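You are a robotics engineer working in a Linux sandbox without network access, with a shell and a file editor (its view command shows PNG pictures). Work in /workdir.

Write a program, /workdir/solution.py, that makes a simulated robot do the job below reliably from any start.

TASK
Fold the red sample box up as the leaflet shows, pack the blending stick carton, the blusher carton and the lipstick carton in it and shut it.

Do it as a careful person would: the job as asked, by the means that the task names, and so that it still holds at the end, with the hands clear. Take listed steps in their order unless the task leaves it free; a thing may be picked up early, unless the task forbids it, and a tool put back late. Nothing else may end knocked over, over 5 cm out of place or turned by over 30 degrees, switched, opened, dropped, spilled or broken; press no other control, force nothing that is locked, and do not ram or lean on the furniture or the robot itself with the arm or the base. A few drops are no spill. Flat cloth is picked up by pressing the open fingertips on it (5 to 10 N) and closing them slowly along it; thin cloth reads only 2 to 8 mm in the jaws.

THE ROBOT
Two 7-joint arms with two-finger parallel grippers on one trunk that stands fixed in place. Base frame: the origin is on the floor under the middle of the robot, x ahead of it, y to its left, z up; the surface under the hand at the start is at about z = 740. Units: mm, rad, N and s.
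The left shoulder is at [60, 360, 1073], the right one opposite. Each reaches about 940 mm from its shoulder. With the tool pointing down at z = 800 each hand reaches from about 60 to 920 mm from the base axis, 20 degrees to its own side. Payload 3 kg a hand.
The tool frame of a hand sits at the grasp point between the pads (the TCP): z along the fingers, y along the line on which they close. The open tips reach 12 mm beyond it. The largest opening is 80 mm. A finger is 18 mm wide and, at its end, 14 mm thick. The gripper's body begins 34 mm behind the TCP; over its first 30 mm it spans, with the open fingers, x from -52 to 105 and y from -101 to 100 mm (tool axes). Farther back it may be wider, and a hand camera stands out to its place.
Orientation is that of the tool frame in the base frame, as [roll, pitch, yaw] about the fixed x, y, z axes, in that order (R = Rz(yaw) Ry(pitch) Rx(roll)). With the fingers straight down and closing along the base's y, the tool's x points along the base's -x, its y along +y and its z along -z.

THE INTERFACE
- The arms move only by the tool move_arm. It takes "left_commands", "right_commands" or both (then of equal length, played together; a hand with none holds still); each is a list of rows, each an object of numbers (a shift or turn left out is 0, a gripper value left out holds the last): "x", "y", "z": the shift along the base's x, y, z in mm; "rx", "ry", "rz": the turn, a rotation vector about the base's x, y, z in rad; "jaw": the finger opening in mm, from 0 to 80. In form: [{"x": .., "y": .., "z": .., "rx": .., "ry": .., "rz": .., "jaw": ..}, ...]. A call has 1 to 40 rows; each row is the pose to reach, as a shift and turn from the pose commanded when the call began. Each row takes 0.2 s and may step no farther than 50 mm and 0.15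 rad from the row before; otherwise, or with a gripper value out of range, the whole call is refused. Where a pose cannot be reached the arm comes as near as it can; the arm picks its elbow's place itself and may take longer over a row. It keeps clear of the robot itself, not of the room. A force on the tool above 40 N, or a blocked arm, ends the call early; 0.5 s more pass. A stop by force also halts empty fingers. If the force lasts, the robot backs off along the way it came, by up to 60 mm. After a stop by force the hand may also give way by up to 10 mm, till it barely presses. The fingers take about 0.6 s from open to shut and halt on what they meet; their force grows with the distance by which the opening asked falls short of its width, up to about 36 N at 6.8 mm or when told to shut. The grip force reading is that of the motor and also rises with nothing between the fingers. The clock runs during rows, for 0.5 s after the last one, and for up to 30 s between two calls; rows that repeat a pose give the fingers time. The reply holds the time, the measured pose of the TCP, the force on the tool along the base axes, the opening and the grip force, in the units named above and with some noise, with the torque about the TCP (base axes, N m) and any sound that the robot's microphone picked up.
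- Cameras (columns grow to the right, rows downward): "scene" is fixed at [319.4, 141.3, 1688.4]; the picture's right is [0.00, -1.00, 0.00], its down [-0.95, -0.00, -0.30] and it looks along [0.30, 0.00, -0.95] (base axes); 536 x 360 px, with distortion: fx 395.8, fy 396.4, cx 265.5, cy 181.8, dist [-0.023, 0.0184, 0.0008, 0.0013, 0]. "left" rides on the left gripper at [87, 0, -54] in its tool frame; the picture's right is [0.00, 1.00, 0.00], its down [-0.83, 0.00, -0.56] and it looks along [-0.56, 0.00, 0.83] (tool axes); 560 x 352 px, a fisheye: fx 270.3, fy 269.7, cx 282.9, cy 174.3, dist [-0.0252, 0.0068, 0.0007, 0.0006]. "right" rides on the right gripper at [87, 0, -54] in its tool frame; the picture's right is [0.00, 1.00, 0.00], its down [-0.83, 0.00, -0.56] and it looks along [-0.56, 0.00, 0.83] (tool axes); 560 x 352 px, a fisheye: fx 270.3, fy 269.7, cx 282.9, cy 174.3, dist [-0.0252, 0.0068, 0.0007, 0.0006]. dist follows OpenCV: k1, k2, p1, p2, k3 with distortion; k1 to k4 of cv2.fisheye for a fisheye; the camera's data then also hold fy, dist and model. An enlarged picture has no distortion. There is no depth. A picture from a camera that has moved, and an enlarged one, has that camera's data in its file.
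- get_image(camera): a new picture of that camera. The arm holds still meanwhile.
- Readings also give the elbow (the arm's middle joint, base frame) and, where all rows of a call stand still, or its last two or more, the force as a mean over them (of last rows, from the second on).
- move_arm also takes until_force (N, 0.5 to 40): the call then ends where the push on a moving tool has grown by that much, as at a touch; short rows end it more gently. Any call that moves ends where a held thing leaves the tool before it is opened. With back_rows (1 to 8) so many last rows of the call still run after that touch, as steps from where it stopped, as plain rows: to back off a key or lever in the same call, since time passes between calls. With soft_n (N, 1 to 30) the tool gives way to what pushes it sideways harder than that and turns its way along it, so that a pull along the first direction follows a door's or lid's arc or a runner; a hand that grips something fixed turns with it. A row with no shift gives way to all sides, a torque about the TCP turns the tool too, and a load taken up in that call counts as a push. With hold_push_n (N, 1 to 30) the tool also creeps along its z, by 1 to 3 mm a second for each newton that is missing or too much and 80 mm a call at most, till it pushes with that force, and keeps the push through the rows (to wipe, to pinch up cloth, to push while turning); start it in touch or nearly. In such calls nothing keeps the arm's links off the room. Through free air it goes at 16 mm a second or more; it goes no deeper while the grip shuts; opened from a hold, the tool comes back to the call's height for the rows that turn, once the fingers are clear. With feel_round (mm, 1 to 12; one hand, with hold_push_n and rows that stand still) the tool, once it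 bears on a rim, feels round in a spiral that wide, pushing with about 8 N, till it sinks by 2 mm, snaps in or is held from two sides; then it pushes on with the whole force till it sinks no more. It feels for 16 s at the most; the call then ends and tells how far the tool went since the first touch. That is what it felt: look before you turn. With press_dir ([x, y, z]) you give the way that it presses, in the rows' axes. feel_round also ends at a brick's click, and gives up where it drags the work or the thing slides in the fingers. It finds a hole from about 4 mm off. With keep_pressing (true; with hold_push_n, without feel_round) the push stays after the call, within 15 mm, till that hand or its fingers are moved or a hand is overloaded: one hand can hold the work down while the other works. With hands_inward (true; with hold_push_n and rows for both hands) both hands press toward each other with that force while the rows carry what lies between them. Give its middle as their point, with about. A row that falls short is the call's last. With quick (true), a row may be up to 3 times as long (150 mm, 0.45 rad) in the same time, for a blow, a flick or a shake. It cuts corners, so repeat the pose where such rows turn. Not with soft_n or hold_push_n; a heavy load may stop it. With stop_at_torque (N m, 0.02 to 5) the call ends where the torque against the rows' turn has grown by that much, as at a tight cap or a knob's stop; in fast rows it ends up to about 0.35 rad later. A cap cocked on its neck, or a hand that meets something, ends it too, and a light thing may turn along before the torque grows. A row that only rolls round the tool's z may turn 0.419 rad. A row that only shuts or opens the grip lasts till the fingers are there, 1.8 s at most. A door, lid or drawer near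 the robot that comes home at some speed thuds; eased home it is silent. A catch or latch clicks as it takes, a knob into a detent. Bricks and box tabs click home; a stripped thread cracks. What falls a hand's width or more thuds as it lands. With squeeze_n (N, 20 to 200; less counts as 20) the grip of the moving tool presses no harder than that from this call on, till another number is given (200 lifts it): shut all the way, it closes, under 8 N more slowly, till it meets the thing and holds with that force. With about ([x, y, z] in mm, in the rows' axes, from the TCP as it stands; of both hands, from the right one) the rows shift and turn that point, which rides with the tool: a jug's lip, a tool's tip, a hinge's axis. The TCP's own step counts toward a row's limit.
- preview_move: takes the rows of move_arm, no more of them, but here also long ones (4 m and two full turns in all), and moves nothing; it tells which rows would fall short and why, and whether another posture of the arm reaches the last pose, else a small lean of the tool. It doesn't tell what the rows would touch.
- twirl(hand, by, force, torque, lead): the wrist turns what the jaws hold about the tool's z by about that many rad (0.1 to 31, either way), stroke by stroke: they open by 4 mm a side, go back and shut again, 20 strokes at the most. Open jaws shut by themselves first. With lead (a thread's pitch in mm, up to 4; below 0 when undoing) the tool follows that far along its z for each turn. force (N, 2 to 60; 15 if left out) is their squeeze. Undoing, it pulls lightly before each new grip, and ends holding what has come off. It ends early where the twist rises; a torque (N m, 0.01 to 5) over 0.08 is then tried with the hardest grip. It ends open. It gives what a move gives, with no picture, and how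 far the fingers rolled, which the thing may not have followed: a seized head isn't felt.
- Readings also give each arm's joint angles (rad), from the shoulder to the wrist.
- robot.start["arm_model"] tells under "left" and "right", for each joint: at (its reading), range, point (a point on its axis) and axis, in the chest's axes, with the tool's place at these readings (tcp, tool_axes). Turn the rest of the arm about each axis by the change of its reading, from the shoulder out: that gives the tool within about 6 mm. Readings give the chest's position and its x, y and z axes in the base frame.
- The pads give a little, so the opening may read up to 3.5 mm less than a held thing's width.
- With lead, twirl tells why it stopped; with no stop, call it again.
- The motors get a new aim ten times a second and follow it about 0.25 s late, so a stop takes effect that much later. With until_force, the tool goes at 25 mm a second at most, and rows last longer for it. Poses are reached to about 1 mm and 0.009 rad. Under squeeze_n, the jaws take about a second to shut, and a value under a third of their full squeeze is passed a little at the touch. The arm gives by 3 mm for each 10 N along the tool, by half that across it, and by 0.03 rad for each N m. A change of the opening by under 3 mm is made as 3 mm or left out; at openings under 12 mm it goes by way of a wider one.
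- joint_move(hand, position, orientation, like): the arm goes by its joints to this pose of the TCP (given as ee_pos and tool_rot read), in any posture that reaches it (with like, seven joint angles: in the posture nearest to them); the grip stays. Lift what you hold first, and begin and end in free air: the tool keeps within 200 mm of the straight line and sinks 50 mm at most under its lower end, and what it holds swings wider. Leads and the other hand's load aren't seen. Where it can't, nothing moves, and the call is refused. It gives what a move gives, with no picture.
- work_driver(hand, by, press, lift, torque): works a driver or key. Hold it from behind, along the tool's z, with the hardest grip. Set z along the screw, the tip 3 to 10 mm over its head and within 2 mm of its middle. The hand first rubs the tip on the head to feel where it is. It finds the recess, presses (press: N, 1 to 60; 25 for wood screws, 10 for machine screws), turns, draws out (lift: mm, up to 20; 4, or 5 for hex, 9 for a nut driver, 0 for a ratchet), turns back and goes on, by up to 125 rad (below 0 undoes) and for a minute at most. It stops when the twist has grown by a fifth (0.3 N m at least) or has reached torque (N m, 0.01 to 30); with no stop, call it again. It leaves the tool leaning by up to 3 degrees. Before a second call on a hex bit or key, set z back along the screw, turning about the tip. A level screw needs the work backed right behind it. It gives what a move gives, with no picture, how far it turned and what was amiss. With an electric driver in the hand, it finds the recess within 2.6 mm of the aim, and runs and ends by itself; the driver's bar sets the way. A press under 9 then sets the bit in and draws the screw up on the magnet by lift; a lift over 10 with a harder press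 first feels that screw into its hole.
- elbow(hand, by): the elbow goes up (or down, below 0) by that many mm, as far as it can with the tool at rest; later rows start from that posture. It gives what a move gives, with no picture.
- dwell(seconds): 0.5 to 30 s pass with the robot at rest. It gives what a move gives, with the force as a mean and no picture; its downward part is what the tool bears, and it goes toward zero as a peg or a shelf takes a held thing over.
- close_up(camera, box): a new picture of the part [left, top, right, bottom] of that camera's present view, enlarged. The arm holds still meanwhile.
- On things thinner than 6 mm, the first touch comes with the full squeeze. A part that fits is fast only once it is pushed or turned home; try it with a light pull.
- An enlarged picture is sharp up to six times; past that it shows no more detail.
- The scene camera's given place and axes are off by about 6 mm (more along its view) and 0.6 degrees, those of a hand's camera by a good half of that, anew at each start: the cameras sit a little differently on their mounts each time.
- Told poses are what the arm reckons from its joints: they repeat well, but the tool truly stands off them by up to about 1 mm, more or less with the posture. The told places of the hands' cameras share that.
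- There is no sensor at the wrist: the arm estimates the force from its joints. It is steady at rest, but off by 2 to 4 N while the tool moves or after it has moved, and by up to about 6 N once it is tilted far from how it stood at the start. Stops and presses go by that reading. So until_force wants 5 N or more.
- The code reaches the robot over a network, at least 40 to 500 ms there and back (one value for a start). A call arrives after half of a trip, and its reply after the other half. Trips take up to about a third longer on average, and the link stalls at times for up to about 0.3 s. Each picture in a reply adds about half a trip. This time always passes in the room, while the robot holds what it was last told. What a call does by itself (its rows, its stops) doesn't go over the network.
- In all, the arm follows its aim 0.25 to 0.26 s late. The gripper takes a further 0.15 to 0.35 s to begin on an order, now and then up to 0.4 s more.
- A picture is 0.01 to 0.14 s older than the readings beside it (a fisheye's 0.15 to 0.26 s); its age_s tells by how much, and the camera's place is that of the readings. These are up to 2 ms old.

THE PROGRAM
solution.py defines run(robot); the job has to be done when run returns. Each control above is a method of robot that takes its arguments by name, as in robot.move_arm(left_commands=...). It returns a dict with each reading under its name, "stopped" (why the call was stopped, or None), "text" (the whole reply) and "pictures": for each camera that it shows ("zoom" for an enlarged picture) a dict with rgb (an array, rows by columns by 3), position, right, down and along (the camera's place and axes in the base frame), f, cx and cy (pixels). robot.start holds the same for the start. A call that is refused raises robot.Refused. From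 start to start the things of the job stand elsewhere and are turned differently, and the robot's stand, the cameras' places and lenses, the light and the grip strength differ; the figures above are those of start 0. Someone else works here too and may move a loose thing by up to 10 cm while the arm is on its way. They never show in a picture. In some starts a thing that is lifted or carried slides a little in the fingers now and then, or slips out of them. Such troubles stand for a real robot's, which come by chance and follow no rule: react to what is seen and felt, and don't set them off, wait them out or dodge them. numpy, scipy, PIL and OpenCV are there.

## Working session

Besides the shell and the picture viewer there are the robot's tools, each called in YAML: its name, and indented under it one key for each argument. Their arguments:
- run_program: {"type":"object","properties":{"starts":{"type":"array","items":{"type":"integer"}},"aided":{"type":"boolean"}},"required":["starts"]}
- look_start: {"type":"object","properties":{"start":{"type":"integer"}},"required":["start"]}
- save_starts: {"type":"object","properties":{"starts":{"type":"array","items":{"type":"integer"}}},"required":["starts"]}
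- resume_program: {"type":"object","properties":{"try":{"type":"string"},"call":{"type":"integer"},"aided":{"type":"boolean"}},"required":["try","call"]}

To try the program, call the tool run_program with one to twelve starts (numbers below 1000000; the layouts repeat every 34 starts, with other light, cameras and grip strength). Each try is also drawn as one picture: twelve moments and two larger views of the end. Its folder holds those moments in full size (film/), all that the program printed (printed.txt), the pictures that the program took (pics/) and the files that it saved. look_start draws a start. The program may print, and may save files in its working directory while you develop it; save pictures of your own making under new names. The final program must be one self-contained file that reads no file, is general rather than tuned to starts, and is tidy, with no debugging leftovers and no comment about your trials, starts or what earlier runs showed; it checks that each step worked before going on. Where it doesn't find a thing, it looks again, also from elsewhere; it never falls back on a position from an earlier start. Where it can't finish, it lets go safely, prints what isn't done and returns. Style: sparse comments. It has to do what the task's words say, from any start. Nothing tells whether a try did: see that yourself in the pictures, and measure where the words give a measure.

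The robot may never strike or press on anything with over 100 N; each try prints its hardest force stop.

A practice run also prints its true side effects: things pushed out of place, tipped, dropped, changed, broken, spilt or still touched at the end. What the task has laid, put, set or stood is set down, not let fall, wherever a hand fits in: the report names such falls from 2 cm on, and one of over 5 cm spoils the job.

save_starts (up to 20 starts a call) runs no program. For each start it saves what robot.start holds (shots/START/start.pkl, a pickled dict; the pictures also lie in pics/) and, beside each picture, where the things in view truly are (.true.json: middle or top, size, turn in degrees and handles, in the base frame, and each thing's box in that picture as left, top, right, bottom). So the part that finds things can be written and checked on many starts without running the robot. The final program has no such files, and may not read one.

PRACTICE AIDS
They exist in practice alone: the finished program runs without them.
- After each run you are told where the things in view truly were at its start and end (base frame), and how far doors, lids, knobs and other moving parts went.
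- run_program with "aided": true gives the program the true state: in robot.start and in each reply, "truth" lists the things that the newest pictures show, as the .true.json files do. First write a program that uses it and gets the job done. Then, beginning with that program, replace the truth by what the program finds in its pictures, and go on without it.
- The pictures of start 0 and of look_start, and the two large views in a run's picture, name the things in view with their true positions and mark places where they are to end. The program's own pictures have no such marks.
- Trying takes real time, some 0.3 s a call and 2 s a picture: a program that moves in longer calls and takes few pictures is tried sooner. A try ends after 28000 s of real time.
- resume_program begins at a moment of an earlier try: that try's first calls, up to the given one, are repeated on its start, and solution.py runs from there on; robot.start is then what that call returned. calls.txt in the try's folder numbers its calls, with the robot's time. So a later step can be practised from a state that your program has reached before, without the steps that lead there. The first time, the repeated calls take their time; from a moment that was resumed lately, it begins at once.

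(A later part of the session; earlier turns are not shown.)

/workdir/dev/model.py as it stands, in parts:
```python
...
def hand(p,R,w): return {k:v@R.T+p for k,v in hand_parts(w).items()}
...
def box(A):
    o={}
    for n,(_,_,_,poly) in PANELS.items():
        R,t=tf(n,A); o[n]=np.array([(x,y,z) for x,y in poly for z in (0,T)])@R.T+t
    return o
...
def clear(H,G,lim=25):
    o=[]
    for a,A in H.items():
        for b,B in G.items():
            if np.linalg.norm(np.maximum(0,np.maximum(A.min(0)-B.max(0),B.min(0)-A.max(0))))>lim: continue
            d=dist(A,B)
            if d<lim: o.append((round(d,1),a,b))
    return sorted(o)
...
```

```bash
cd /workdir; cat src/b_view.py src/c_box.py
```

```text
# ---------------------------------------------------------------- pictures

class View:
    """A picture with its camera. Colours are log ratios, taken relative to the table's blue."""

    def __init__(self, camera, picture, blue=None, mount=np.zeros(6)):
        self.camera, self.picture, self.mount = camera, picture, mount
        self.rgb = picture['rgb'].astype(np.float32)
        log = np.log(cv2.GaussianBlur(self.rgb, (0, 0), 0.8) + 8)
        colour = np.dstack([log[..., 0] - log[..., 1], log[..., 2] - log[..., 1], log[..., 1]])
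        self.valid = np.ones(self.rgb.shape[:2], np.float32)
        if picture.get('model') == 'fisheye':
            v, u = np.indices(self.valid.shape)
            self.valid[np.hypot(u - picture['cx'], v - picture['cy']) > picture['f']] = 0
            self.valid[v - picture['cy'] > 0.27 * picture['f']] = 0
        self.blue = self.table_colour(colour) if blue is None else blue
        near = (abs(colour - self.blue) < (0.09, 0.07, 0.7)).all(-1) & (self.valid > 0)
        if near.sum() > 3000:
            self.blue = np.median(colour[near], axis=0)
        self.colour = colour - self.blue
        self.table = self.like((0, 0), (0.07, 0.06))
        self.red = np.clip((self.colour[..., 0] - 0.65) / 0.2, 0, 1)
        self.vote = (2 * self.red - 1) * self.valid
        self.redness = self.rgb[..., 0] - np.exp(self.blue[0] + 0.55) * self.rgb[..., 1]

    def table_colour(self, colour):
        x, y = np.mgrid[480:800:6, -450:450:6]
        spots = np.dstack([x, y, np.full(x.shape, TABLE)])
        seen = self.at(colour, spots)[self.at(self.valid, spots) > 0.9]
        seen = seen[seen[:, 1] - seen[:, 0] > np.percentile(seen[:, 1] - seen[:, 0], 92) - 0.12]
        return np.median(seen, axis=0)

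    def like(self, hue, spread):
        off = (self.colour[..., :2] - np.float32(hue)) / np.float32(spread)
        return np.exp(-0.5 * (off ** 2).sum(-1) ** 2)

    def place(self, mount=None):
        """The camera's position and axes, set right by the error of its mount."""
        mount = self.mount if mount is None else mount
        axes = V(self.picture['right'], self.picture['down'], self.picture['along']).T
        return self.picture['position'] + axes @ mount[:3], axes @ Rx(mount[3]) @ Ry(mount[4]) @ Rz(mount[5])

    def project(self, points, mount=None):
        position, axes = self.place(mount)
        x, y, z = np.moveaxis((points - position) @ axes, -1, 0)
        pic, k = self.picture, self.picture.get('dist')
        if pic.get('model') == 'fisheye':
            r = np.maximum(np.hypot(x, y), 1e-9)
            t = np.arctan2(r, z)
            scale = t * (1 + k[0] * t ** 2 + k[1] * t ** 4 + k[2] * t ** 6 + k[3] * t ** 8) / r
            u, v = x * scale, y * scale
        else:
            u, v = x / np.maximum(z, 1), y / np.maximum(z, 1)
            if k is not None:
                r2 = u * u + v * v
                g = 1 + k[0] * r2 + k[1] * r2 ** 2 + k[4] * r2 ** 3
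                u, v = (u * g + 2 * k[2] * u * v + k[3] * (r2 + 2 * u * u),
                        v * g + 2 * k[3] * u * v + k[2] * (r2 + 2 * v * v))
        return np.stack([pic['f'] * u + pic['cx'], pic.get('fy', pic['f']) * v + pic['cy']], -1)

    def at(self, image, points):
        return sample(image, self.project(points))


def sample(image, pixels):
    grid = np.clip(np.atleast_2d(pixels), -10, 5000).astype(np.float32)
    grid = grid if grid.ndim == 3 else grid[:, None]
    out = cv2.remap(image.astype(np.float32, copy=False), grid, None, cv2.INTER_LINEAR)
    return out.reshape(pixels.shape[:-1] + image.shape[2:])


# ---------------------------------------------------------------- the box

def both_sides(name, parent, hinge, axis, outline):
    return {name + end: (parent + end if parent == 'side' else parent, (s * hinge[0], hinge[1]),
                         (axis[0], s * axis[1]), [(s * x, y) for x, y in outline[::s]])
            for s, end in ((1, '+'), (-1, '-'))}


def across(*half):
    return list(half) + [(-x, y) for x, y in half[::-1]]


# name: parent, a point of the crease, its axis, the outline (anticlockwise) in the flat blank
PANELS = {
    'base': (None, None, None, across((91.5, -56.5), (91.5, 56.5))),
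    **both_sides('side', 'base', (91.5, 0), (0, -1), [(91.5, -53.2), (134.7, -53.2), (134.7, 53.2), (91.5, 53.2)]),
    **both_sides('front ear', 'side', (0, -53.2), (-1, 0),
                 [(95.3, -53.2), (95.3, -108.6), (122.6, -108.6), (132.8, -88), (132.8, -53.2)]),
    **both_sides('back ear', 'side', (0, 53.2), (1, 0),
                 [(95.3, 53.2), (132.8, 53.2), (132.8, 83), (122.4, 103.6), (95.3, 103.6)]),
    'front wall': ('base', (0, -56.5), (-1, 0), across((91.5, -99.5), (91.5, -56.5))),
    'wall top': ('front wall', (0, -99.5), (-1, 0), across((88.5, -106.2), (88.5, -99.5))),
    'inner wall': ('wall top', (0, -106.2), (-1, 0),
                   across((32, -146.7), (35, -149.6), (66, -149.6), (69, -146.7), (86, -146.7), (88.7, -106.2))),
    'back wall': ('base', (0, 56.5), (1, 0), across((91.5, 56.5), (91.5, 99.7))),
    'lid': ('back wall', (0, 99.7), (1, 0), across((86.8, 99.7), (86.8, 202.9))),
    'flap': ('lid', (0, 202.9), (1, 0), across((82, 202.9), (71, 237.5))),
    **both_sides('wing', 'lid', (86.8, 0), (0, -1),
                 [(86.8, 105), (100, 111), (108, 120), (122, 144), (122, 182.5), (86.8, 196.2)]),
}
NAMES = list(PANELS)
HULLS = [V(*p[3])[ConvexHull(p[3]).vertices] for p in PANELS.values()]


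def rim_points(spacing=4.0):
    """Points along the panels' edges: panel, place, outward direction, and whether it is a crease."""
    rows = []
    for i, (name, (_, _, _, outline)) in enumerate(PANELS.items()):
        creases = [(V(*p[1]), V(*p[2])) for n, p in PANELS.items() if p[0] and name in (n, p[0])]
        for a, b in zip(V(*outline), np.roll(outline, -1, axis=0)):
            out = unit(V(b[1] - a[1], a[0] - b[0]))
            crease = any(abs(out @ axis) < 0.01 and abs(out @ (a - at)) < 1 for at, axis in creases)
            n = max(1, int(np.linalg.norm(b - a) / spacing))
            rows += [(i, *(a + (b - a) * (j + 0.5) / n), CARD / 2, *out, 0, crease) for j in range(n)]
    rows = V(*rows)
    return rows[:, 0].astype(int), rows[:, 1:4], rows[:, 4:7], rows[:, 7] > 0


RIM_PANEL, RIM_PLACE, RIM_OUT, RIM_CREASE = rim_points()


def panel_frames(box):
    """Each panel's turn and shift from the flat blank; box holds x, y, yaw and the creases' angles."""
    frames = {}
    for name, (parent, hinge, axis, _) in PANELS.items():
        if parent is None:
            frames[name] = Rz(box['yaw']), V(box['x'], box['y'], TABLE)
            continue
        R, t = frames[parent]
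        fold = Rx(axis[0] * box[name]) if axis[0] else Ry(axis[1] * box[name])
        hinge = V(*hinge, CARD / 2)
        frames[name] = R @ fold, t + R @ (hinge - fold @ hinge)
    return V(*[f[0] for f in frames.values()]), V(*[f[1] for f in frames.values()])


def placed(frames, panel, points):
    return np.einsum('nij,nj->ni', frames[0][panel], points) + frames[1][panel]


def behind_card(frames, eye, points):
    """For each point, where its ray meets the card (1 is the point itself, inf is nowhere)."""
    nearest = np.full(len(points), np.inf)
    for R, t, corners in zip(*frames, HULLS):
        start, ray = (eye - t) @ R, (points - eye) @ R
        share = (CARD / 2 - start[2]) / np.where(abs(ray[:, 2]) < 1e-9, 1e-9, ray[:, 2])
        hit = start[:2] + ray[:, :2] * share[:, None]
        out = (np.roll(corners, -1, axis=0) - corners)[:, ::-1] * (1, -1)
        inside = (hit @ out.T <= (corners * out).sum(1)).all(1) & (share > 0)
        nearest = np.where(inside, np.minimum(nearest, share), nearest)
    return nearest


def visible_rim(view, box):
    """The edges that this view can show: those against the background and cut ones that face it."""
    frames = panel_frames(box)
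    eye = view.place()[0]
    R = frames[0][RIM_PANEL]
    sight = unit(np.einsum('nji,nj->ni', R, eye - placed(frames, RIM_PANEL, RIM_PLACE)))
    along = np.cross((0, 0, 1), RIM_OUT)
    aside = unit(np.cross(along, sight)) * np.sign(sight[:, 2:] + 1e-9)
    facing = (sight * RIM_OUT).sum(1) > 0.25
    local = RIM_PLACE + CARD / 2 * np.where(RIM_CREASE[:, None], aside, np.sign(sight[:, 2:]) * V(0, 0, 1))
    point = placed(frames, RIM_PANEL, local)
    bare = np.isinf(behind_card(frames, eye, placed(frames, RIM_PANEL, local + 4.5 * aside)))
    local[bare & facing & ~RIM_CREASE, 2] = CARD / 2
    free = behind_card(frames, eye, point) > 1 - 4 / np.linalg.norm(point - eye, axis=1)
    pixel = view.project(placed(frames, RIM_PANEL, local))
    tangent = unit(view.project(placed(frames, RIM_PANEL, local + along)) - pixel)
    normal = tangent[:, ::-1] * (1, -1)
    normal *= np.sign(((view.project(placed(frames, RIM_PANEL, local + aside)) - pixel) * normal).sum(1))[:, None]
    keep = free & (bare | facing & ~RIM_CREASE) & (sample(view.valid, pixel) > 0.99)
    return RIM_PANEL[keep], local[keep], pixel[keep], normal[keep], bare[keep]


def match_rim(view, box, reach):
    """Looks along each edge's normal, up to reach pixels, for the step from red to not red."""
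    panel, local, pixel, normal, bare = visible_rim(view, box)
    steps = np.arange(-reach - 1.5, reach + 1.6, 0.5)
    if not len(panel):
        return panel, local, pixel, normal
    line = pixel[:, None] + normal[:, None] * steps[:, None]
    redness, red = sample(view.redness, line), sample(view.red, line)
    drop = redness[:, 1:-5] - redness[:, 5:-1]
    step = (drop[:, 1:-1] >= drop[:, :-2]) & (drop[:, 1:-1] > drop[:, 2:]) & (drop[:, 1:-1] > 9)
    inner, outer = red[:, :-8], red[:, 8:]
    step &= (inner > 0.7) & np.where(bare[:, None], outer < 0.4, np.minimum(outer, red[:, 6:-2]) < 0.9)
    best = np.argmax(step * drop[:, 1:-1] / (1 + (steps[4:-4] / reach) ** 2), axis=1)
    rows = np.arange(len(best))
    a, b, c = (drop[rows, best + i] for i in range(3))
    offset = steps[4:-4][best] + 0.25 * (a - c) / np.minimum(a - 2 * b + c, -1e-6)
    found = step[rows, best]
    return panel[found], local[found], (pixel + normal * offset[:, None])[found], normal[found]


def fit_box(views, box, spread, reaches=(10, 6, 4, 3, 2.5), calibrate=False):
    """Fits the values named in spread, and if asked the cameras' mounts, to the edges in the views."""
    keys = list(spread)
    cameras = sorted({v.camera for v in views}) if calibrate else []
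    prior = V(*[box[k] for k in keys], *np.zeros(6 * len(cameras)))
    sigma = V(*spread.values(), *[3, 3, 3, 0.4, 0.4, 0.4] * len(cameras))
    values = prior.copy()

    def state(values):
        mounts = dict(zip(cameras, values[len(keys):].reshape(-1, 6)))
        return {**box, **dict(zip(keys, values))}, mounts

    for reach in reaches:
        matches = [match_rim(v, state(values)[0], reach) for v in views]

        def misses(values):
            now, mounts = state(values)
            frames = panel_frames(now)
            return np.concatenate([((v.project(placed(frames, p, at), mounts.get(v.camera)) - seen) * n).sum(1)
                                   for v, (p, at, seen, n) in zip(views, matches)])

        miss = misses(values)
        J = V(*[(misses(values + 0.01 * e) - miss) / 0.01 for e in np.eye(len(values))]).T
        change = np.zeros(len(values))
        for scale in (reach, reach / 2, reach / 3, reach / 4):
            weight = 0.25 / (1 + ((miss + J @ change) / scale) ** 2) ** 2
            change = np.linalg.solve(J.T @ (J * weight[:, None]) + np.diag(sigma ** -2),
                                     (prior - values) / sigma ** 2 - J.T @ (weight * miss))
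        values += change
        for v in views:
            v.mount = state(values)[1].get(v.camera, v.mount)
    return state(values)[0]


def cover(view, box):
    """How many more red than other pixels the box would cover in this view."""
    pixels = np.clip(view.project(placed(panel_frames(box), RIM_PANEL, RIM_PLACE)), -2000, 2000)
    mask = np.zeros(view.valid.shape, np.uint8)
    for i in range(len(NAMES)):
        cv2.fillPoly(mask, [np.int32(pixels[RIM_PANEL == i] * 8)], 1, shift=3)
    return float(view.vote[mask > 0].sum())


def edge_support(view, box):
    """For each edge point in view, from 0 to 1, whether the picture has an edge there."""
    _, _, pixel, normal, bare = visible_rim(view, box)
    if not len(pixel):
        return np.zeros(0), bare
    inner, outer = pixel - 1.5 * normal, pixel + 1.5 * normal
    drop = sample(view.redness, inner) - sample(view.redness, outer)
    return np.clip(drop / 15, 0, 1) * (sample(view.colour[..., 0], inner) - sample(view.colour[..., 0], outer) > 0.1), bare


def climb(score, state, steps, rounds=4):
    """Pattern search for the best score, with steps that halve each round."""
    best = score(state)
    for i in range(rounds):
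        for _ in range(12):
            tries = [{**state, k: state[k] + s * d / 2 ** i} for k, d in steps.items() for s in (1, -1)]
            scores = [score(t) for t in tries]
            if max(scores) <= best:
                break
            best, state = max(scores), tries[int(np.argmax(scores))]
    return state, best


def agreement(views, box):
    return sum(cover(v, box) + 8 * (edge_support(v, box)[0] - 0.35).sum() for v in views)


def shift_box(views, box, steps=(12, 12, 4)):
    return climb(lambda state: sum(cover(v, state) for v in views), box, dict(zip(('x', 'y', 'yaw'), steps)))[0]


def find_box(views, box, scan=(), calibrate=False):
    """Follows the box from a guess; scan names the creases just worked on. Also gives the share of edges seen."""
    def best(states):
        return max(states, key=lambda state: agreement(views, state))

    place = {'x': 20, 'y': 20, 'yaw': 8}
    far = shift_box(views, box, (48, 48, 16))
    if np.hypot(far['x'] - box['x'], far['y'] - box['y']) > 25 or abs(far['yaw'] - box['yaw']) > 8:
        box = best([box, far])
    for _ in range(2):
        if len(scan) > 1:
            box = best({**box, **{name: box[name] + change for name, change in zip(scan, changes)}}
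                       for changes in itertools.product(range(-24, 25, 4), repeat=len(scan)))
        for name in scan:
            box = best({**box, name: angle} for angle in range(-40 if 'ear' in name else 0, 116, 2))
        box = fit_box(views, shift_box(views, box), place, (8, 4))
    creases = {n: 6 if n in scan else 2 for n in NAMES[1:] if box[n] or n in scan}
    box = fit_box(views, box, {**place, **creases}, calibrate=calibrate)
    support = np.concatenate([s[bare] for s, bare in (edge_support(v, box) for v in views)])
    return box, support.mean() if len(support) > 40 else 0.0
```

```bash
cd /workdir; cat dev/model.py; cat dev/chk.py; cat src/d_table.py
```

```text
import numpy as np, cv2, itertools
from scipy.spatial import ConvexHull, cKDTree
from scipy.spatial.transform import Rotation as Rot
def Rz(a): return Rot.from_euler('z',a,degrees=True).as_matrix()
def Ry(a): return Rot.from_euler('y',a,degrees=True).as_matrix()
def Rx(a): return Rot.from_euler('x',a,degrees=True).as_matrix()
DOWN=np.diag([-1.,1,-1])
def V(*a): return np.array(a,float)
def cyl(r,z0,z1,c=(0,0)): return np.array([(c[0]+r*np.cos(a),c[1]+r*np.sin(a),z) for a in np.arange(12)*np.pi/6 for z in (z0,z1)])
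def hand_parts(w):
    P={}
    for s,n in ((1,'f+'),(-1,'f-')):
        pts=[(x,y,z) for x in (-9,9) for y,z in ((0,9),(14.5,9),(0,-6))]+[(x,y,12) for x in (-6,6) for y in (0,13.5)]
        P[n+'tip']=np.array([(x,s*(y+w/2),z) for x,y,z in pts])
        pts=[(x,y,z) for x in (-9,9) for y,z in ((7,9),(14.5,9))]+[(x,y,z) for x in (-10.5,10.5) for y,z in ((26.4,-24),(26.4,-36),(4,-24),(4,-36))]
        P[n]=np.array([(x,s*(y+w/2),z) for x,y,z in pts])
    P['body']=np.array([(sx*x,sy*y,z) for sx in (-1,1) for sy in (-1,1) for x,y,z in ((19,100,-34),(22,102,-45),(27,100,-92),(32,40,-100),(32,30,-126))])
    Rc=np.array([[0,1,0],[-.83,0,-.56],[-.56,0,.83]]).T
    P['cam']=np.array([V(87,0,-54)+Rc@V(x,y,z) for x in (-14,14) for y in (-14,14) for z in (-24,2)])
    P['stalk']=np.array([(x,y,z+dz) for x,z in ((30,-92),(92,-68)) for y in (-5,5) for dz in (-5,5)])
    P['block']=np.array([(x,y,z) for x in (-53,-24) for y in (-17,17) for z in (-84,-46)])
    P['l7']=cyl(45,-100,-157)
    P['knob']=np.vstack([cyl(22,-108,-150,(45,-45)),cyl(30,-108,-150)])
    P['l6']=cyl(56,-157,-275)
    return P
def hand(p,R,w): return {k:v@R.T+p for k,v in hand_parts(w).items()}
T=2.8
def mirror(p): return [(-x,y) for x,y in p]
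_side=[(91.5,-53.2),(134.7,-53.2),(134.7,53.2),(91.5,53.2)]
_fe=[(94.5,-53.2),(94.5,-107.5),(123,-107.5),(133,-88),(133,-53.2)]
_be=[(94.5,53.2),(133,53.2),(133,83),(123,102.5),(94.5,102.5)]
_w=[(86.8,105),(93,106.5),(100,111),(108,120),(116,132),(122,144),(122,182),(86.8,195.5)]
PANELS={'base':(None,None,None,[(-91.5,-56.5),(91.5,-56.5),(91.5,56.5),(-91.5,56.5)]),
'rs':('base',(91.5,0),(0,-1),_side),'ls':('base',(-91.5,0),(0,1),mirror(_side)),
'rfe':('rs',(0,-53.2),(-1,0),_fe),'lfe':('ls',(0,-53.2),(-1,0),mirror(_fe)),
'rbe':('rs',(0,53.2),(1,0),_be),'lbe':('ls',(0,53.2),(1,0),mirror(_be)),
'fw':('base',(0,-56.5),(-1,0),[(-92.7,-56.5),(-92.7,-99.5),(92.7,-99.5),(92.7,-56.5)]),
'wt':('fw',(0,-99.5),(-1,0),[(-88.5,-99.5),(-88.5,-106.2),(88.5,-106.2),(88.5,-99.5)]),
'iw':('wt',(0,-106.2),(-1,0),[(-88.5,-106.2),(-86,-146),(-66,-149),(66,-149),(86,-146),(88.5,-106.2)]),
'bw':('base',(0,56.5),(1,0),[(-91.5,56.5),(91.5,56.5),(91.5,99.7),(-91.5,99.7)]),
'l':('bw',(0,99.7),(1,0),[(-87.5,99.7),(87.5,99.7),(87.5,202.9),(-87.5,202.9)]),
'lf':('l',(0,202.9),(1,0),[(-82,202.9),(82,202.9),(71,237),(-71,237)]),
'rlw':('l',(86.8,0),(0,-1),_w),'llw':('l',(-86.8,0),(0,1),mirror(_w))}
def tf(name,A):
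    par,piv,ax,_=PANELS[name]
    if par is None: return np.eye(3),np.zeros(3)
    R0,t0=tf(par,A); R=Rot.from_rotvec(V(*ax,0)*np.radians(A.get(name,0))).as_matrix(); c=V(*piv,T/2)
    return R0@R,R0@(c-R@c)+t0
def box(A):
    o={}
    for n,(_,_,_,poly) in PANELS.items():
        R,t=tf(n,A); o[n]=np.array([(x,y,z) for x,y in poly for z in (0,T)])@R.T+t
    return o
def dist(A,B,it=60):
    """GJK-like distance of two convex hulls (0 when they meet)"""
    from scipy.optimize import nnls
    D=(A[:,None]-B[None]).reshape(-1,3)
    k=1e3
    w,_=nnls(np.vstack([D.T,k*np.ones(len(D))]),V(0,0,0,k),maxiter=2000)
    return float(np.linalg.norm(w@D/w.sum()))
def clear(H,G,lim=25):
    o=[]
    for a,A in H.items():
        for b,B in G.items():
            if np.linalg.norm(np.maximum(0,np.maximum(A.min(0)-B.max(0),B.min(0)-A.max(0))))>lim: continue
            d=dist(A,B)
            if d<lim: o.append((round(d,1),a,b))
    return sorted(o)
def at(pt,R,local=(0,0,12)): return V(*pt)-R@V(*local)
def draw(sets,views=((0,0),(90,0),(0,90),(35,30)),S=1.3,size=420,c=(0,0,80)):
    ims=[]
    for az,el in views:
        M=Rx(el-90)@Rz(-az); im=np.full((size,size,3),255,np.uint8); faces=[]
        for parts,col in sets:
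            for P in parts.values():
                Q=(P-V(*c))@M.T; h=ConvexHull(Q)
                for s,e in zip(h.simplices,h.equations):
                    if e[2]>0: faces.append((Q[s],e,col))
        zb=np.full((size,size),-1e9); Y,X=np.mgrid[:size,:size]; X=(X-size/2)/S; Y=(size/2-Y)/S
        for q,e,col in faces:
            if e[2]<1e-3: continue
            m=np.zeros((size,size),np.uint8); cv2.fillConvexPoly(m,np.round(np.c_[q[:,0]*S+size/2,size/2-q[:,1]*S]).astype(np.int32),1)
            ii=np.nonzero(m); z=np.clip(-(e[3]+e[0]*X[ii]+e[1]*Y[ii])/e[2],q[:,2].min(),q[:,2].max()); k=z>zb[ii]; ii=(ii[0][k],ii[1][k]); zb[ii]=z[k]
            im[ii]=np.array(col)*(0.55+0.45*abs(e[:3]@V(.3,.5,.81)))
        ed=(np.abs(cv2.Laplacian(np.clip(zb,-500,500),cv2.CV_64F))>3); im[ed]=im[ed]//2
        ims.append(im)
    return np.hstack(ims)
RED,GREY,BLUE=(60,60,230),(200,200,200),(240,190,140)
import sys; sys.path.insert(0,'/workdir/dev')
from arm import *
from x1 import tool,shut,pad,up,cos,sin,touching
LO,HI=np.array(AM['left']['range']).T
def near(h,p,R,like,q=None):
    q=np.array(like if q is None else q,float)
    for i in range(45):
        t,Rt,P,A=fk(h,q); e=np.r_[(p-t)/300,Rot.from_matrix(R@Rt.T).as_rotvec()]
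        J=np.vstack([np.cross(A,t-P).T/300,A.T]); Ji=J.T@np.linalg.inv(J@J.T+1e-5*np.eye(6))
        dq=Ji@e+((np.eye(7)-Ji@J)@(np.array(like)-q)*0.4 if i<38 else 0); dq*=min(1,0.3/max(1e-9,np.abs(dq).max())); q=np.clip(q+dq,LO,HI)
    return q,np.linalg.norm(e[:3])*300+np.degrees(np.linalg.norm(e[3:])),np.minimum(q-LO,HI-q).min()
def hulls(h,p,R,w,q):
    H=hand(p,R,w); del H['l6']
    if h=='left': H['knob']=(hand_parts(w)['knob']*V(1,-1,1))@R.T+p
    H.update(links(h,q)); return H
OUT=[-0.45,1.0,0.85,2.0,-1.0,0.4,-0.55]
OUT2=[-0.7,1.25,1.1,2.0,-1.4,0.7,-0.35]
def chk(F=None,L=None,A={},x0=(480,550,620),y0=-20,tag='',pic=False,skip=('f+tip','f-tip'),lF=OUT,lL=OUT,q=False):
    s=tag+' '
    for x in x0:
        o=V(x,y0,740); Hs={}; s+=f'|{x}:'
        for k,h,w,like in (('F','right',F,lF),('L','left',L,lL)):
            if w is None: continue
            r=near(h,w[0]+o,w[1],like); Hs[k]={n:P-o for n,P in hulls(h,w[0]+o,w[1],w[2],r[0]).items()}
            s+=f" {k}{'!!' if r[1]>1 else ''}m{r[2]:.1f}"
            if q: s+=str(r[0].round(2).tolist()).replace(' ','')
        if len(Hs)==2: s+=' '+str(clear(Hs['F'],Hs['L'],50)[:1]).replace("'",'').replace(' ','')
    for k in Hs:
        low=min((P[:,2].min(),n) for n,P in Hs[k].items() if n[0]!='f')
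        s+=f' |{k} low{low[0]:.0f}{low[1]}'+str([c for c in clear({n:P for n,P in Hs[k].items() if n not in skip and not (n[0]=="f" and not A)},box(A),8)][:3]).replace("'",'').replace(' ','')
    print(s)
    if pic: cv2.imwrite('/workdir/pics/m.png',draw([(box(A),RED)]+[(H,c) for H,c in zip(Hs.values(),(GREY,BLUE))],S=pic if pic is not True else 1.0))
# ---------------------------------------------------------------- the table and the cartons

CARTONS = {'blending stick': (75, 34, 21), 'blusher': (50, 50, 18), 'lipstick': (78, 23, 23)}
SHOULDER = {'right': V(60, -360), 'left': V(60, 360)}
WORK_YAW = {'right': 90, 'left': -90}
TURN_POINT = V(0, 20, 0)
CELL = 3.0
GRID = np.moveaxis(np.mgrid[240:1080:CELL, -620:720:CELL], 0, -1)


def from_above(views, layer, height=0.0):
    """Each view's layer as it falls on a level plane, and how much of it is seen."""
    spots = np.dstack([GRID, np.full(GRID.shape[:2], TABLE + height)])
    return (V(*[v.at(layer(v) * v.valid, spots) for v in views]), V(*[v.at(v.valid, spots) for v in views]))


def mean_from_above(views, layer, height=0.0):
    values, seen = from_above(views, layer, height)
    return values.sum(0) / (seen.sum(0) + 0.2)


def area(*outlines):
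    mask = np.zeros(GRID.shape[:2], np.uint8)
    for points in outlines:
        cv2.fillConvexPoly(mask, cv2.convexHull(np.int32(np.round((points[:, 1::-1] - GRID[0, 0, ::-1]) / CELL))), 1)
    return mask > 0


def distance_to(mask):
    return ndimage.distance_transform_edt(~mask) * CELL


def footprint(box):
    points = placed(panel_frames(box), RIM_PANEL, RIM_PLACE)
    return area(*[points[RIM_PANEL == i] for i in range(len(NAMES))])


def find_blank(views):
    labels, count = ndimage.label(mean_from_above(views, lambda v: v.red) > 0.5)
    if not count:
        return None
    cells = GRID[labels == 1 + np.argmax(np.bincount(labels.ravel())[1:])]
    middle = cells.mean(0)
    long_way = np.linalg.eigh(np.cov(cells.T))[1][:, 1]
    found = []
    for yaw in np.degrees(np.arctan2(long_way[1], long_way[0])) + V(-90, 90):
        x, y = middle - (Rz(yaw) @ V(0, 35, 0))[:2]
        flat = {**dict.fromkeys(NAMES[1:], 0.0), 'x': x, 'y': y, 'yaw': yaw}
        found.append(shift_box(views, flat, (12, 12, 6)))
    box, quality = find_box(views, max(found, key=lambda box: sum(cover(v, box) for v in views)), calibrate=True)
    return box if quality > 0.7 else None


def looks_like(view, name):
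    if name == 'blusher':
        return view.like((0.52, -0.03), (0.17, 0.08))
    dark = np.clip((-0.45 - view.colour[..., 2]) / 0.3, 0, 1)
    if name == 'blending stick':
        return view.like((0.2, -0.08), (0.09, 0.055)) * (1 - dark)
    return np.maximum(dark * view.like((0.22, -0.12), (0.25, 0.25)), view.like((0.3, -0.24), (0.1, 0.09)) * 0.4)


def corners(carton):
    unit_box = V(*[(x, y, z) for x in (-0.5, 0.5) for y in (-0.5, 0.5) for z in (0, 1)])
    return V(carton['x'], carton['y'], TABLE + carton['z']) + (unit_box * carton['size']) @ Rz(carton['yaw']).T


def spot_carton(views, name, within):
    """The place within that area where something of the carton's colour and size stands free."""
    size = CARTONS[name]
    like = mean_from_above(views, lambda v: looks_like(v, name) * (1 - v.table), size[2] * 0.7).astype(np.float32)
    ground = mean_from_above(views, lambda v: np.maximum(v.table, v.red), size[2] * 0.7).astype(np.float32)
    offsets = np.moveaxis(np.mgrid[-66:67:CELL, -66:67:CELL], 0, -1)
    best = (0.25, None)
    for yaw in range(0, 180, 10):
        outside = (abs(offsets @ Rz(yaw)[:2, :2]) - V(*size[:2]) / 2).max(-1)
        body, ring = np.float32(outside < 0), np.float32((outside > 6) & (outside < 18))
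        score = cv2.filter2D(like, -1, body / body.sum()) * cv2.filter2D(ground, -1, ring / ring.sum()) * within
        if score.max() > best[0]:
            x, y = GRID[np.unravel_index(score.argmax(), score.shape)]
            best = (score.max(), {'name': name, 'x': x, 'y': y, 'z': 0.0, 'yaw': yaw, 'size': size})
    return best[1]


def fit_carton(views, carton):
    """Fits the carton's outline; also tells how well it then fills and fits the picture."""
    votes = []
    for v in views:
        floor = v.like((-0.15, -0.27), (0.2, 0.15))
        ground = np.maximum(np.maximum(v.table, np.clip(v.red * 2 - 1, 0, 1)), floor)
        like = looks_like(v, carton['name'])
        votes.append(np.clip(like + 0.5 * (1 - ground) - ground * (1 - like), -1, 1) * v.valid)

    def inside(v, state):
        mask = np.zeros(v.valid.shape, np.uint8)
        pixels = np.int32(np.clip(v.project(corners(state)), -2000, 2000) * 16)
        return cv2.fillConvexPoly(mask, cv2.convexHull(pixels), 1, shift=4) > 0

    def score(state):
        return sum(vote[inside(v, state)].sum() for v, vote in zip(views, votes))

    carton, best = climb(score, carton, {'x': 6, 'y': 6, 'yaw': 8}, 5)
    return carton, best / max(1, sum((inside(v, carton) * v.valid).sum() for v in views))


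class Table:
    """What the survey shows of the table top: its near and right edges and what stands on it."""

    def __init__(self, views):
        self.bare = from_above(views, lambda v: v.table)[0].max(0) > 0.5
        sure = ndimage.binary_opening(mean_from_above(views, lambda v: v.table) > 0.4, iterations=4)
        labels, _ = ndimage.label(sure)
        sizes = np.bincount(labels.ravel())
        top = sure & (sizes[labels] > 0.15 * sizes[1:].max())
        x, y = GRID[..., 0], GRID[..., 1]
        rows = top.any(0) & (abs(y[0] - 50) < 300)
        self.near = np.percentile(np.where(top, x, np.inf).min(0)[rows], 30) - CELL / 2
        columns = top.any(1) & (x[:, 0] < self.near + 400)
        self.right = np.percentile(np.where(top, y, np.inf).min(1)[columns], 30) - CELL / 2
        self.top = (x > self.near) & (y > self.right)

    def mark_obstacles(self, box, cartons):
        known = distance_to(footprint(box) | area(*[corners(c) for c in cartons])) < 14
        rim = distance_to(~self.top) < 12
        self.obstacles = ndimage.binary_opening(~self.bare & ~known & ~rim)
        self.room = distance_to(self.obstacles) - distance_to(~self.obstacles)

    def hand_room(self, spots, yaw):
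        """The room that an upright hand has there. Its body is higher than the foot of what it may meet."""
        body = V(*[(x, y) for x in (-27, 27) for y in (-102, -60, 60, 102)], (-104, -15), (-104, 15), (53, 0))
        fingers = V(*[(x, y) for x in (-10, 10) for y in (-50, 50)])
        return np.minimum(least(self.room, spots, body, yaw) + 20, least(self.room, spots, fingers, yaw))

    def station(self):
        """Where the box is best folded: in both arms' reach, with room for the hands."""
        x = self.near + 95
        choices = [y for y in range(-140, -30, 5) if y - 160 > self.right] or [self.right + 160]
        y = max(choices, key=lambda y: min(self.room[work_area(x, y)].min(), 20) - 0.1 * abs(y + 65))
        return x, y

    def parking(self, carton, hand, keep_clear, taken):
        """The best free place and hand's yaw for a carton: outside keep_clear, with finger room from taken."""
        spots = GRID[::3, ::3].reshape(-1, 2)
        long, wide, _ = V(*carton['size']) / 2
        outline = V(*[(x, y) for x in (-long, 0, long) for y in (-wide, 0, wide)])
        fingers = np.vstack([outline, V(*[(x, y) for x in (-10, 10) for y in (-wide - 28, wide + 28)])])
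        free = np.minimum(distance_to(keep_clear), 0.6 * distance_to(~self.top))
        apart = distance_to(taken | self.obstacles)
        reach = 790 - np.linalg.norm(spots - SHOULDER[hand], axis=1)
        travel = np.linalg.norm(spots - (carton['x'], carton['y']), axis=1)
        best = (-np.inf,)
        for yaw in (0, WORK_YAW[hand]):
            margin = np.min([least(free, spots, outline, yaw), least(apart, spots, fingers, yaw) - 6,
                             self.hand_room(spots, yaw), reach], axis=0)
            score = np.where(margin > 3, np.minimum(margin, 22) - 0.03 * travel, -np.inf)
            if score.max() > best[0]:
                best = (score.max(), *spots[score.argmax()], yaw)
        return best[1:]


def least(field, spots, outline, yaw):
    """The least value of a map under an outline, for the outline set at each of the spots."""
    cells = (np.reshape(spots, (-1, 1, 2)) + outline @ Rz(yaw)[:2, :2].T - GRID[0, 0]) / CELL
    return ndimage.map_coordinates(field, np.moveaxis(cells, -1, 0), order=1, mode='nearest').min(1)


def work_area(x, y):
    """Where the blank, the fingers and the leaning hands' cameras come near the table."""
    parts = ((-155, 155, -130, 205), (-170, 170, 10, 55), (-105, 105, -165, 255), (-45, 45, -290, 0), (-55, 65, 0, 385))
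    return area(*[V((a, c), (a, d), (b, c), (b, d)) + (x, y) for a, b, c, d in parts])


def swept_area(box, x, y):
    """What the blank passes over when it is slid to the station and turned there."""
    start, end = V(box['x'], box['y']) + (Rz(box['yaw']) @ TURN_POINT)[:2], V(x, y) + TURN_POINT[:2]
    way = [(start + (end - start) * t, box['yaw']) for t in np.linspace(0, 1, 8)]
    way += [(end, yaw) for yaw in np.linspace(wrap(box['yaw']), 0, 24)]
    swept = [footprint({**box, **dict(zip('xy', at - (Rz(yaw) @ TURN_POINT)[:2])), 'yaw': yaw}) for at, yaw in way]
    return distance_to(np.any(swept, axis=0)) < 22
```

```bash
cd /workdir; cat dev/hook.py dev/build.sh dev/sub.py dev/resume.py; for r in 056_start29 056_start31 056_start50 056_start54 056_start58; do echo $r; awk '{print $2}' runs/$r/hook.txt | tr '\n' ' ' | cut -c1-900; echo; done
```

```text
# ======== dev hook
import json as _json, inspect as _inspect, pickle as _pickle
_T={}; _P={}; _N=[0]
def _pr(*a): print(*a,file=open('hook.txt','a'))
def _short(n): return (''.join(w[0] for w in n[14:].split()) or 'box') if n.startswith('red sample box') else n
_K={'side+':'rs','side-':'ls','front ear+':'rfe','front ear-':'lfe','back ear+':'rbe','back ear-':'lbe','front wall':'fw','wall top':'wt','inner wall':'iw','back wall':'bw','lid':'l','flap':'lf','wing+':'rlw','wing-':'llw'}
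_call=Hands.call
def _c(self,control,**a):
    st=[f for f in _inspect.stack(0)[1:] if f.function not in ('move','one','rise','reach','swing_elbow_out','wait','see','_c')]; where=f'{st[0].function}:{st[0].lineno}'
    try: r=_call(self,control,**a)
    except Stopped as e: _pr('  REFUSED',where,str(e)[:150]); raise
    _N[0]+=1
    if r.get('truth') and control in ('get_image',):
        t=r['truth']; _T.clear(); _T.update({_short(x['name']):x for x in (t['things'] if isinstance(t,dict) else t)})
    t=r.get('truth') or []
    for x in (t['things'] if isinstance(t,dict) else t):
        if x['name'].endswith('carton') or x['name']=='red sample box':
            c=V(*x['centre']); o=_P.get(x['name'],c); _P[x['name']]=c
            if np.linalg.norm(c-o)>22 and st[0].function not in ('square','lower','put','tip_over') and not (x['name'].endswith('carton') and x['name'].startswith('blend') and abs(c[2]-753)<2): _pr('  MOVED',_N[0],where,x['name'][:7],o.astype(int).tolist(),(c-o).astype(int).tolist())
    extra=[l for l in r['text'].split('\n') if not l.startswith(('left','right','clock','chest','stop','picture')) and control!='get_image']
    if r['stopped'] and 'until_force' not in a and not ('left the tool' in r['stopped'] and not self.carrying): _pr('  STOP',_N[0],where,r['stopped'][:70])
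    elif extra and not r['stopped']: _pr('  T',_N[0],where,str(extra)[:110])
    open('log.jsonl','a').write(_json.dumps({'n':_N[0],'tag':where,'control':control,'o':self.origin.tolist(),'A':self.axes.tolist(),'stopped':r['stopped'],**{k:np.array(v).tolist() for k,v in r.items() if k.startswith(('left_','right_','clock'))},'truth':r.get('truth')})+'\n')
    return r
Hands.call=_c
_look=Job.look
def _l(self,scan=(),expected=None):
    b0=self.box
    fr=_inspect.stack(0)[1]; name=fr.frame.f_locals['act'].__name__ if 'act' in fr.frame.f_locals else fr.function
    try: q=_look(self,scan,expected)
    except GiveUp: _pr(name,'LOOK FAILED',_N[0],{k:round(v['now']) for k,v in _T.items() if abs(v.get('now',0))>2}); raise
    b=self.box; o=f"{_N[0]} {name} q{q:.2f} ({b['x']-self.station[0]:.0f},{b['y']-self.station[1]:.0f},{b['yaw']:.0f})"
    d=np.hypot(b['x']-b0['x'],b['y']-b0['y'])
    if d>16: o+=f' JUMP{d:.0f}'
    if 'box' in _T:
        t=_T['box']; e=(b['x']-t['centre'][0],b['y']-t['centre'][1],wrap(b['yaw']-t['yaw']))
        if max(map(abs,e))>2 or t['tilt']: o+=' ERR%.1f,%.1f,%.1f'%e+f" t{t['tilt']}"
    for n,k in _K.items():
        t=_T.get(k,{}).get('now')
        if n in (scan or {}) or t is not None and abs(t-b[n])>6: o+=f" {k}={b[n]:.0f}"+('' if t is None else f'/{t:.0f}')
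    _pr(o); _save(self); return q
Job.look=_l
def _save(self):
    import os
    _pickle.dump({k:getattr(self,k) for k in ('blue','mount','box','cartons','station')},open(f'state_{_N[0]}.pkl','wb'))
    if not os.path.exists('table.pkl'): _pickle.dump(self.table.__dict__,open('table.pkl','wb'))
_put=Job.put
def _p(self,name,*a):
    ok=_put(self,name,*a); c=self.cartons[name]; t=_T.get(name+' carton')
    _pr(_N[0],'put',name[:7],ok,f"({c['x']-self.box['x']:.0f},{c['y']-self.box['y']:.0f},{c['yaw']:.0f})",'' if t is None else 'err %.0f,%.0f,%.0f z%.0f'%(c['x']-t['centre'][0],c['y']-t['centre'][1],wrap(c['yaw']-t['yaw'],90),t['foot_top_z'][0]-740)); return ok
Job.put=_p
_refind=Job.refind
def _r(self,*name): _pr(_N[0],'refind',name); return _refind(self,*name)
Job.refind=_r

_let=let_lid_up
def let_lid_up(h): _pr(_N[0],'LID NOT TUCKED'); _let(h)

_fc=fit_carton
def fit_carton(views,c):
    r,q=_fc(views,c); d=np.hypot(r['x']-c['x'],r['y']-c['y'])
    if d>12 or q<0.55: _pr('  CARTON',_N[0],_inspect.stack(0)[1].function,c['name'][:7],f'd{d:.0f} q{q:.2f}')
    return r,q
#!/bin/bash
# dev/build.sh [final]: builds solution.py from src/ (with the dev hook unless "final"); dev/extra.py is appended if it exists
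cd /workdir; cat src/*.py > solution.py
if [ "$1" != final ]; then cat dev/hook.py >> solution.py; [ -f dev/extra.py ] && cat dev/extra.py >> solution.py; fi
python3 -m py_compile solution.py
def sub(f,a,b,n=1):
    s=open(f).read(); assert s.count(a)>=1,(f,a); assert n!=1 or s.count(a)==1,(f,a,s.count(a)); open(f,'w').write(s.replace(a,b))
def between(f,a,b,new):
    s=open(f).read(); i=s.index(a); j=s.index(b,i+1); open(f,'w').write(s[:i]+new+s[j:])
#!/usr/bin/env python3
# dev/resume.py RUN N "statements using job": builds solution.py that goes on from state_N (resume at call N-2)
import sys,pickle,base64,zlib,os,subprocess,numpy as np
run,n,body=sys.argv[1],int(sys.argv[2]),sys.argv[3]
st=pickle.load(open(f'runs/{run}/state_{n}.pkl','rb'))
tp=f'runs/{run}/table.pkl'
tb=pickle.load(open(tp,'rb')) if os.path.exists(tp) else dict(near=430,right=-400,room=np.full((280,447),200.),obstacles=np.zeros((280,447),bool),top=np.ones((280,447),bool))
tb['room']=tb['room'].astype(np.float32)
blob=base64.b64encode(zlib.compress(pickle.dumps((st,tb)))).decode()
open('dev/extra.py','w').write(f'''
def _work(job):
    import base64,zlib
    st,tb=_pickle.loads(zlib.decompress(base64.b64decode("{blob}")))
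    job.__dict__.update(st); job.table=Table.__new__(Table); job.table.__dict__.update(tb); _N[0]={n-2}
    hands=job.hands; hands.frame(job.box['x'],job.box['y'],job.box['yaw'])
'''+''.join('    '+l+'\n' for l in body.split('\n'))+'Job.work=_work\n')
subprocess.run(['dev/build.sh']); print('resume at call',n-2)
056_start29
put put clear_space square square square square square side_up square side_up front_ear_in front_ear_in start_front_wall front_wall_up crease_wall_top 351 roll_inner_wall back_ear_in back_ear_in wing_in square wing_in start_flap flap_in start_back_wall back_wall_up put pack put pack put pack crease_lid shut_lid 

056_start31
put put clear_space square 85 square square square square square side_up side_up front_ear_in sweep_ear:759 sweep_ear:759 front_ear_in start_front_wall front_wall_up crease_wall_top 351 roll_inner_wall back_ear_in back_ear_in wing_in square wing_in start_flap flap_in start_back_wall back_wall_up put pack put pack put pack crease_lid shut_lid 

056_start50
put clear_space square square square square side_up side_up front_ear_in sweep_ear:759 front_ear_in start_front_wall front_wall_up crease_wall_top square square square 339 341 roll_inner_wall square 389 roll_inner_wall back_ear_in back_ear_in wing_in wing_in start_flap flap_in start_back_wall back_wall_up put pack put pack put pack crease_lid shut_lid 

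056_start54
put clear_space square 68 square 85 square square square square side_up side_up front_ear_in sweep_ear:759 front_ear_in start_front_wall front_wall_up crease_wall_top 342 roll_inner_wall back_ear_in back_ear_in wing_in square wing_in start_flap flap_in start_back_wall back_wall_up put pack put pack put pack crease_lid shut_lid 

056_start58
put put clear_space square square square square square side_up side_up front_ear_in sweep_ear:759 front_ear_in start_front_wall front_wall_up crease_wall_top 331 roll_inner_wall back_ear_in back_ear_in wing_in square wing_in start_flap flap_in start_back_wall back_wall_up put pack put pack put pack crease_lid shut_lid 
```

```bash
cd /workdir; cat > /tmp/c.py <<'EOF'
import sys; sys.path.insert(0,'/workdir/dev')
import model as M, numpy as np
src=''.join(open(f'/workdir/src/{f}.py').read() for f in ('a_base','b_view','c_box','d_table','e_hands'))
G={}; exec(src,G)
base=dict(rs=88,ls=88,rfe=88,lfe=88)
for nm,A in dict(low=dict(fw=12),up=dict(fw=46),cr=dict(fw=44,wt=30),cr2=dict(fw=55,wt=40),half=dict(fw=60,wt=70,iw=30),nearly=dict(fw=75,wt=70,iw=70),done=dict(fw=90,wt=80,iw=99)).items():
    B=M.box({**base,**A}); del B['base']
    o=nm
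    for y,lean in ((-5,-10),(30,-10),(40,-10),(40,-5)):
        p,R,_=G['shut']((0,y,1),G['tool'](90,0,lean))
        o+=f' | {y},{lean}:'+str([c for c in M.clear(M.hand(p,R,0),B,20) if c[1][0]!='f'][:2]).replace("'",'').replace(' ','')
    print(o)
EOF
python3 /tmp/c.py; python3 dev/lg.py 056_start28 440 450 r,l box,lf,l,bw | cut -c1-220; python3 dev/lg.py 056_start50 268 284 r,l box,fw,wt | cut -c1-220
```

```text
low | -5,-10:[(0.0,body,ls),(0.0,body,rs)] | 30,-10:[(0.0,body,ls),(0.0,body,rs)] | 40,-10:[(0.0,body,ls),(0.0,body,rs)] | 40,-5:[(1.1,body,ls),(1.1,body,rs)]
up | -5,-10:[(0.0,body,ls),(0.0,body,rs)] | 30,-10:[(0.0,body,ls),(0.0,body,rs)] | 40,-10:[(0.0,body,ls),(0.0,body,rs)] | 40,-5:[(1.1,body,ls),(1.1,body,rs)]
cr | -5,-10:[(0.0,body,ls),(0.0,body,rs)] | 30,-10:[(0.0,body,ls),(0.0,body,rs)] | 40,-10:[(0.0,body,ls),(0.0,body,rs)] | 40,-5:[(1.1,body,ls),(1.1,body,rs)]
cr2 | -5,-10:[(0.0,body,ls),(0.0,body,rs)] | 30,-10:[(0.0,body,ls),(0.0,body,rs)] | 40,-10:[(0.0,body,ls),(0.0,body,rs)] | 40,-5:[(0.0,cam,iw),(1.1,body,ls)]
half | -5,-10:[(0.0,body,iw),(0.0,body,ls)] | 30,-10:[(0.0,body,ls),(0.0,body,rs)] | 40,-10:[(0.0,body,ls),(0.0,body,rs)] | 40,-5:[(0.0,cam,iw),(1.1,body,ls)]
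nearly | -5,-10:[(0.0,body,ls),(0.0,body,rs)] | 30,-10:[(0.0,body,ls),(0.0,body,rs)] | 40,-10:[(0.0,body,ls),(0.0,body,rs)] | 40,-5:[(1.1,body,ls),(1.1,body,rs)]
done | -5,-10:[(0.0,body,ls),(0.0,body,rs)] | 30,-10:[(0.0,body,ls),(0.0,body,rs)] | 40,-10:[(0.0,body,ls),(0.0,body,rs)] | 40,-5:[(1.1,body,ls),(1.1,body,rs)]
440 741 t765 r(-92.7,20.0,75.6) F(-0,2,-1) w40.0 l(-9.9,222.4,17.2) F(-2,0,19) w0.0 g31 box(0,0,2,0) lf=-0.1 l=-0.0 bw=-0.0
441 741 t766 r(-92.4,20.3,76.0) F(0,1,0) w40.0 l(-9.8,222.4,17.2) F(-2,1,21) w0.0 g30 box(0,0,2,0) lf=-0.1 l=-0.0 bw=-0.0
442 742 t768 r(-93.2,20.4,30.8) F(-0,2,-1) w40.0 l(-9.8,222.3,17.2) F(-2,1,19) w0.0 g31 box(0,0,2,0) lf=-0.1 l=-0.0 bw=-0.0
443 743 t769 r(-92.5,19.9,31.2) F(1,2,-0) w2.6 g39 l(-9.8,222.2,17.2) F(-1,0,19) w0.0 g30 box(-1,0,2,0) lf=-0.1 l=-0.0 bw=0.0
444 777 t774 r(-92.6,107.3,160.5) F(0,-1,0) w2.0 g39 l(-9.7,222.0,17.2) F(-1,-1,18) w0.0 g30 box(0,56,142,-1)t44 lf=42.5 l=3.3 bw=-1.5
445 778 t777 r(-92.5,107.5,160.6) F(-0,-1,0) w2.0 g39 l(-9.6,222.0,17.2) F(-1,-1,18) w0.0 g30 box(0,56,142,-1)t44 lf=42.6 l=3.3 bw=-1.6
446 891 t779 r(-92.2,108.1,160.6) F(-2,-0,0) w2.0 g39 l(-0.5,266.6,58.9) F(1,-2,-1) w0.0 g30 box(0,57,142,-1)t44 lf=23.5 l=3.2 bw=2.9
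447 781 t782 r(-92.5,23.5,47.5) F(-0,2,2) w2.2 g39 l(-0.3,266.8,58.5) F(0,-2,-0) w0.0 g30 box(1,1,3,-1)t1 lf=21.6 l=0.1 bw=0.1 STOP
448 1100 t783 r(-92.3,23.5,47.5) F(-0,3,-2) w16.2 l(-0.3,266.7,58.5) F(0,-2,-0) w0.0 g30 box(1,1,2,-1) lf=21.6 l=0.0 bw=-0.0
449 1101 t785 r(-92.2,12.8,107.2) F(0,3,-2) w16.2 l(-0.0,276.4,118.4) F(-0,-2,-2) w0.0 g30 box(1,1,2,-1) lf=21.6 l=0.0 bw=-0.0
450 1070 t787 r(-92.1,13.4,190.4) F(2,1,-2) w16.2 l(-0.5,278.1,190.5) F(2,-1,-1) w0.0 g30 box(1,1,2,-1) lf=21.6 l=0.0 bw=-0.0
268 819 t398 r(-0.2,-101.8,104.1) F(-1,0,0) w29.8 l(0.3,49.1,17.8) F(-0,4,21) w0.0 g17 box(1,-0,1,0) fw=44.3 wt=30.2
269 820 t400 r(-0.0,-101.3,103.9) F(-1,1,1) w29.8 l(-0.2,49.2,71.0) F(1,-0,2) w0.0 g17 box(1,-0,1,0) fw=44.3 wt=30.2
270 1070 t401 r(-0.0,-101.0,189.6) F(-1,0,0) w29.8 l(0.4,49.4,190.6) F(0,0,2) w0.0 g17 box(1,-0,1,0) fw=44.3 wt=30.2
271 1082 t404 r(-0.4,-95.4,199.8) F(0,-0,0) w79.9 l(-0.2,185.2,215.4) F(1,-1,1) w80.0 box(1,-0,1,0) fw=44.3 wt=30.2
272 1083 t405 r(-0.3,-95.3,200.0) F(0,-0,0) w79.9 l(-0.1,184.9,215.3) F(1,-1,1) w80.0 box(1,-0,1,0) fw=44.3 wt=30.2
275 1123 t415 r(425.2,-79.3,130.2) F(-1,0,1) w0.0 g18 l(426.0,113.1,215.3) F(1,1,2) w80.0 box(427,-72,1,0) fw=44.3 wt=30.2
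276 1123 t417 r(425.8,-79.1,129.6) F(-2,1,0) w0.0 g17 l(426.0,112.9,215.3) F(1,0,1) w80.0 box(427,-72,1,0) fw=44.3 wt=30.2
277 1123 t418 r(425.0,-79.3,72.4) F(-1,-0,2) w0.0 g17 l(425.9,113.1,215.3) F(1,0,1) w80.0 box(427,-72,1,0) fw=44.3 wt=30.2
278 1123 t419 r(425.0,-78.4,73.5) F(-1,1,1) w0.0 g18 l(425.9,113.4,215.3) F(1,1,2) w80.0 box(427,-72,1,0) fw=44.3 wt=30.2
279 1123 t421 r(425.2,-79.5,73.1) F(-1,1,1) w0.0 g17 l(425.5,95.1,130.2) F(1,-2,2) w0.0 g17 box(427,-72,1,0) fw=44.3 wt=30.2
280 1123 t422 r(425.1,-79.0,73.1) F(-1,1,0) w0.0 g17 l(425.7,95.9,129.6) F(-1,0,2) w0.0 g16 box(427,-72,1,0) fw=44.3 wt=30.2
281 1123 t423 r(425.1,-79.0,73.2) F(-1,1,0) w0.0 g18 l(425.6,95.0,72.9) F(0,1,2) w0.0 g17 box(427,-72,1,0) fw=44.3 wt=30.2
282 1123 t424 r(425.1,-79.2,73.1) F(-0,1,1) w0.0 g18 l(425.3,94.8,73.0) F(0,-1,1) w0.0 g16 box(427,-72,1,0) fw=44.3 wt=30.2
283 1124 t426 r(425.6,-79.3,20.5) F(1,-1,1) w0.0 g17 l(425.2,94.5,20.5) F(0,0,3) w0.0 g16 box(427,-50,2,0) fw=31.4 wt=26.2
284 1125 t427 r(425.4,-79.2,16.2) F(0,-2,7) w0.0 g18 l(425.1,94.5,16.7) F(-1,1,11) w0.0 g17 box(427,-47,1,0) fw=38.9 wt=26.2
```

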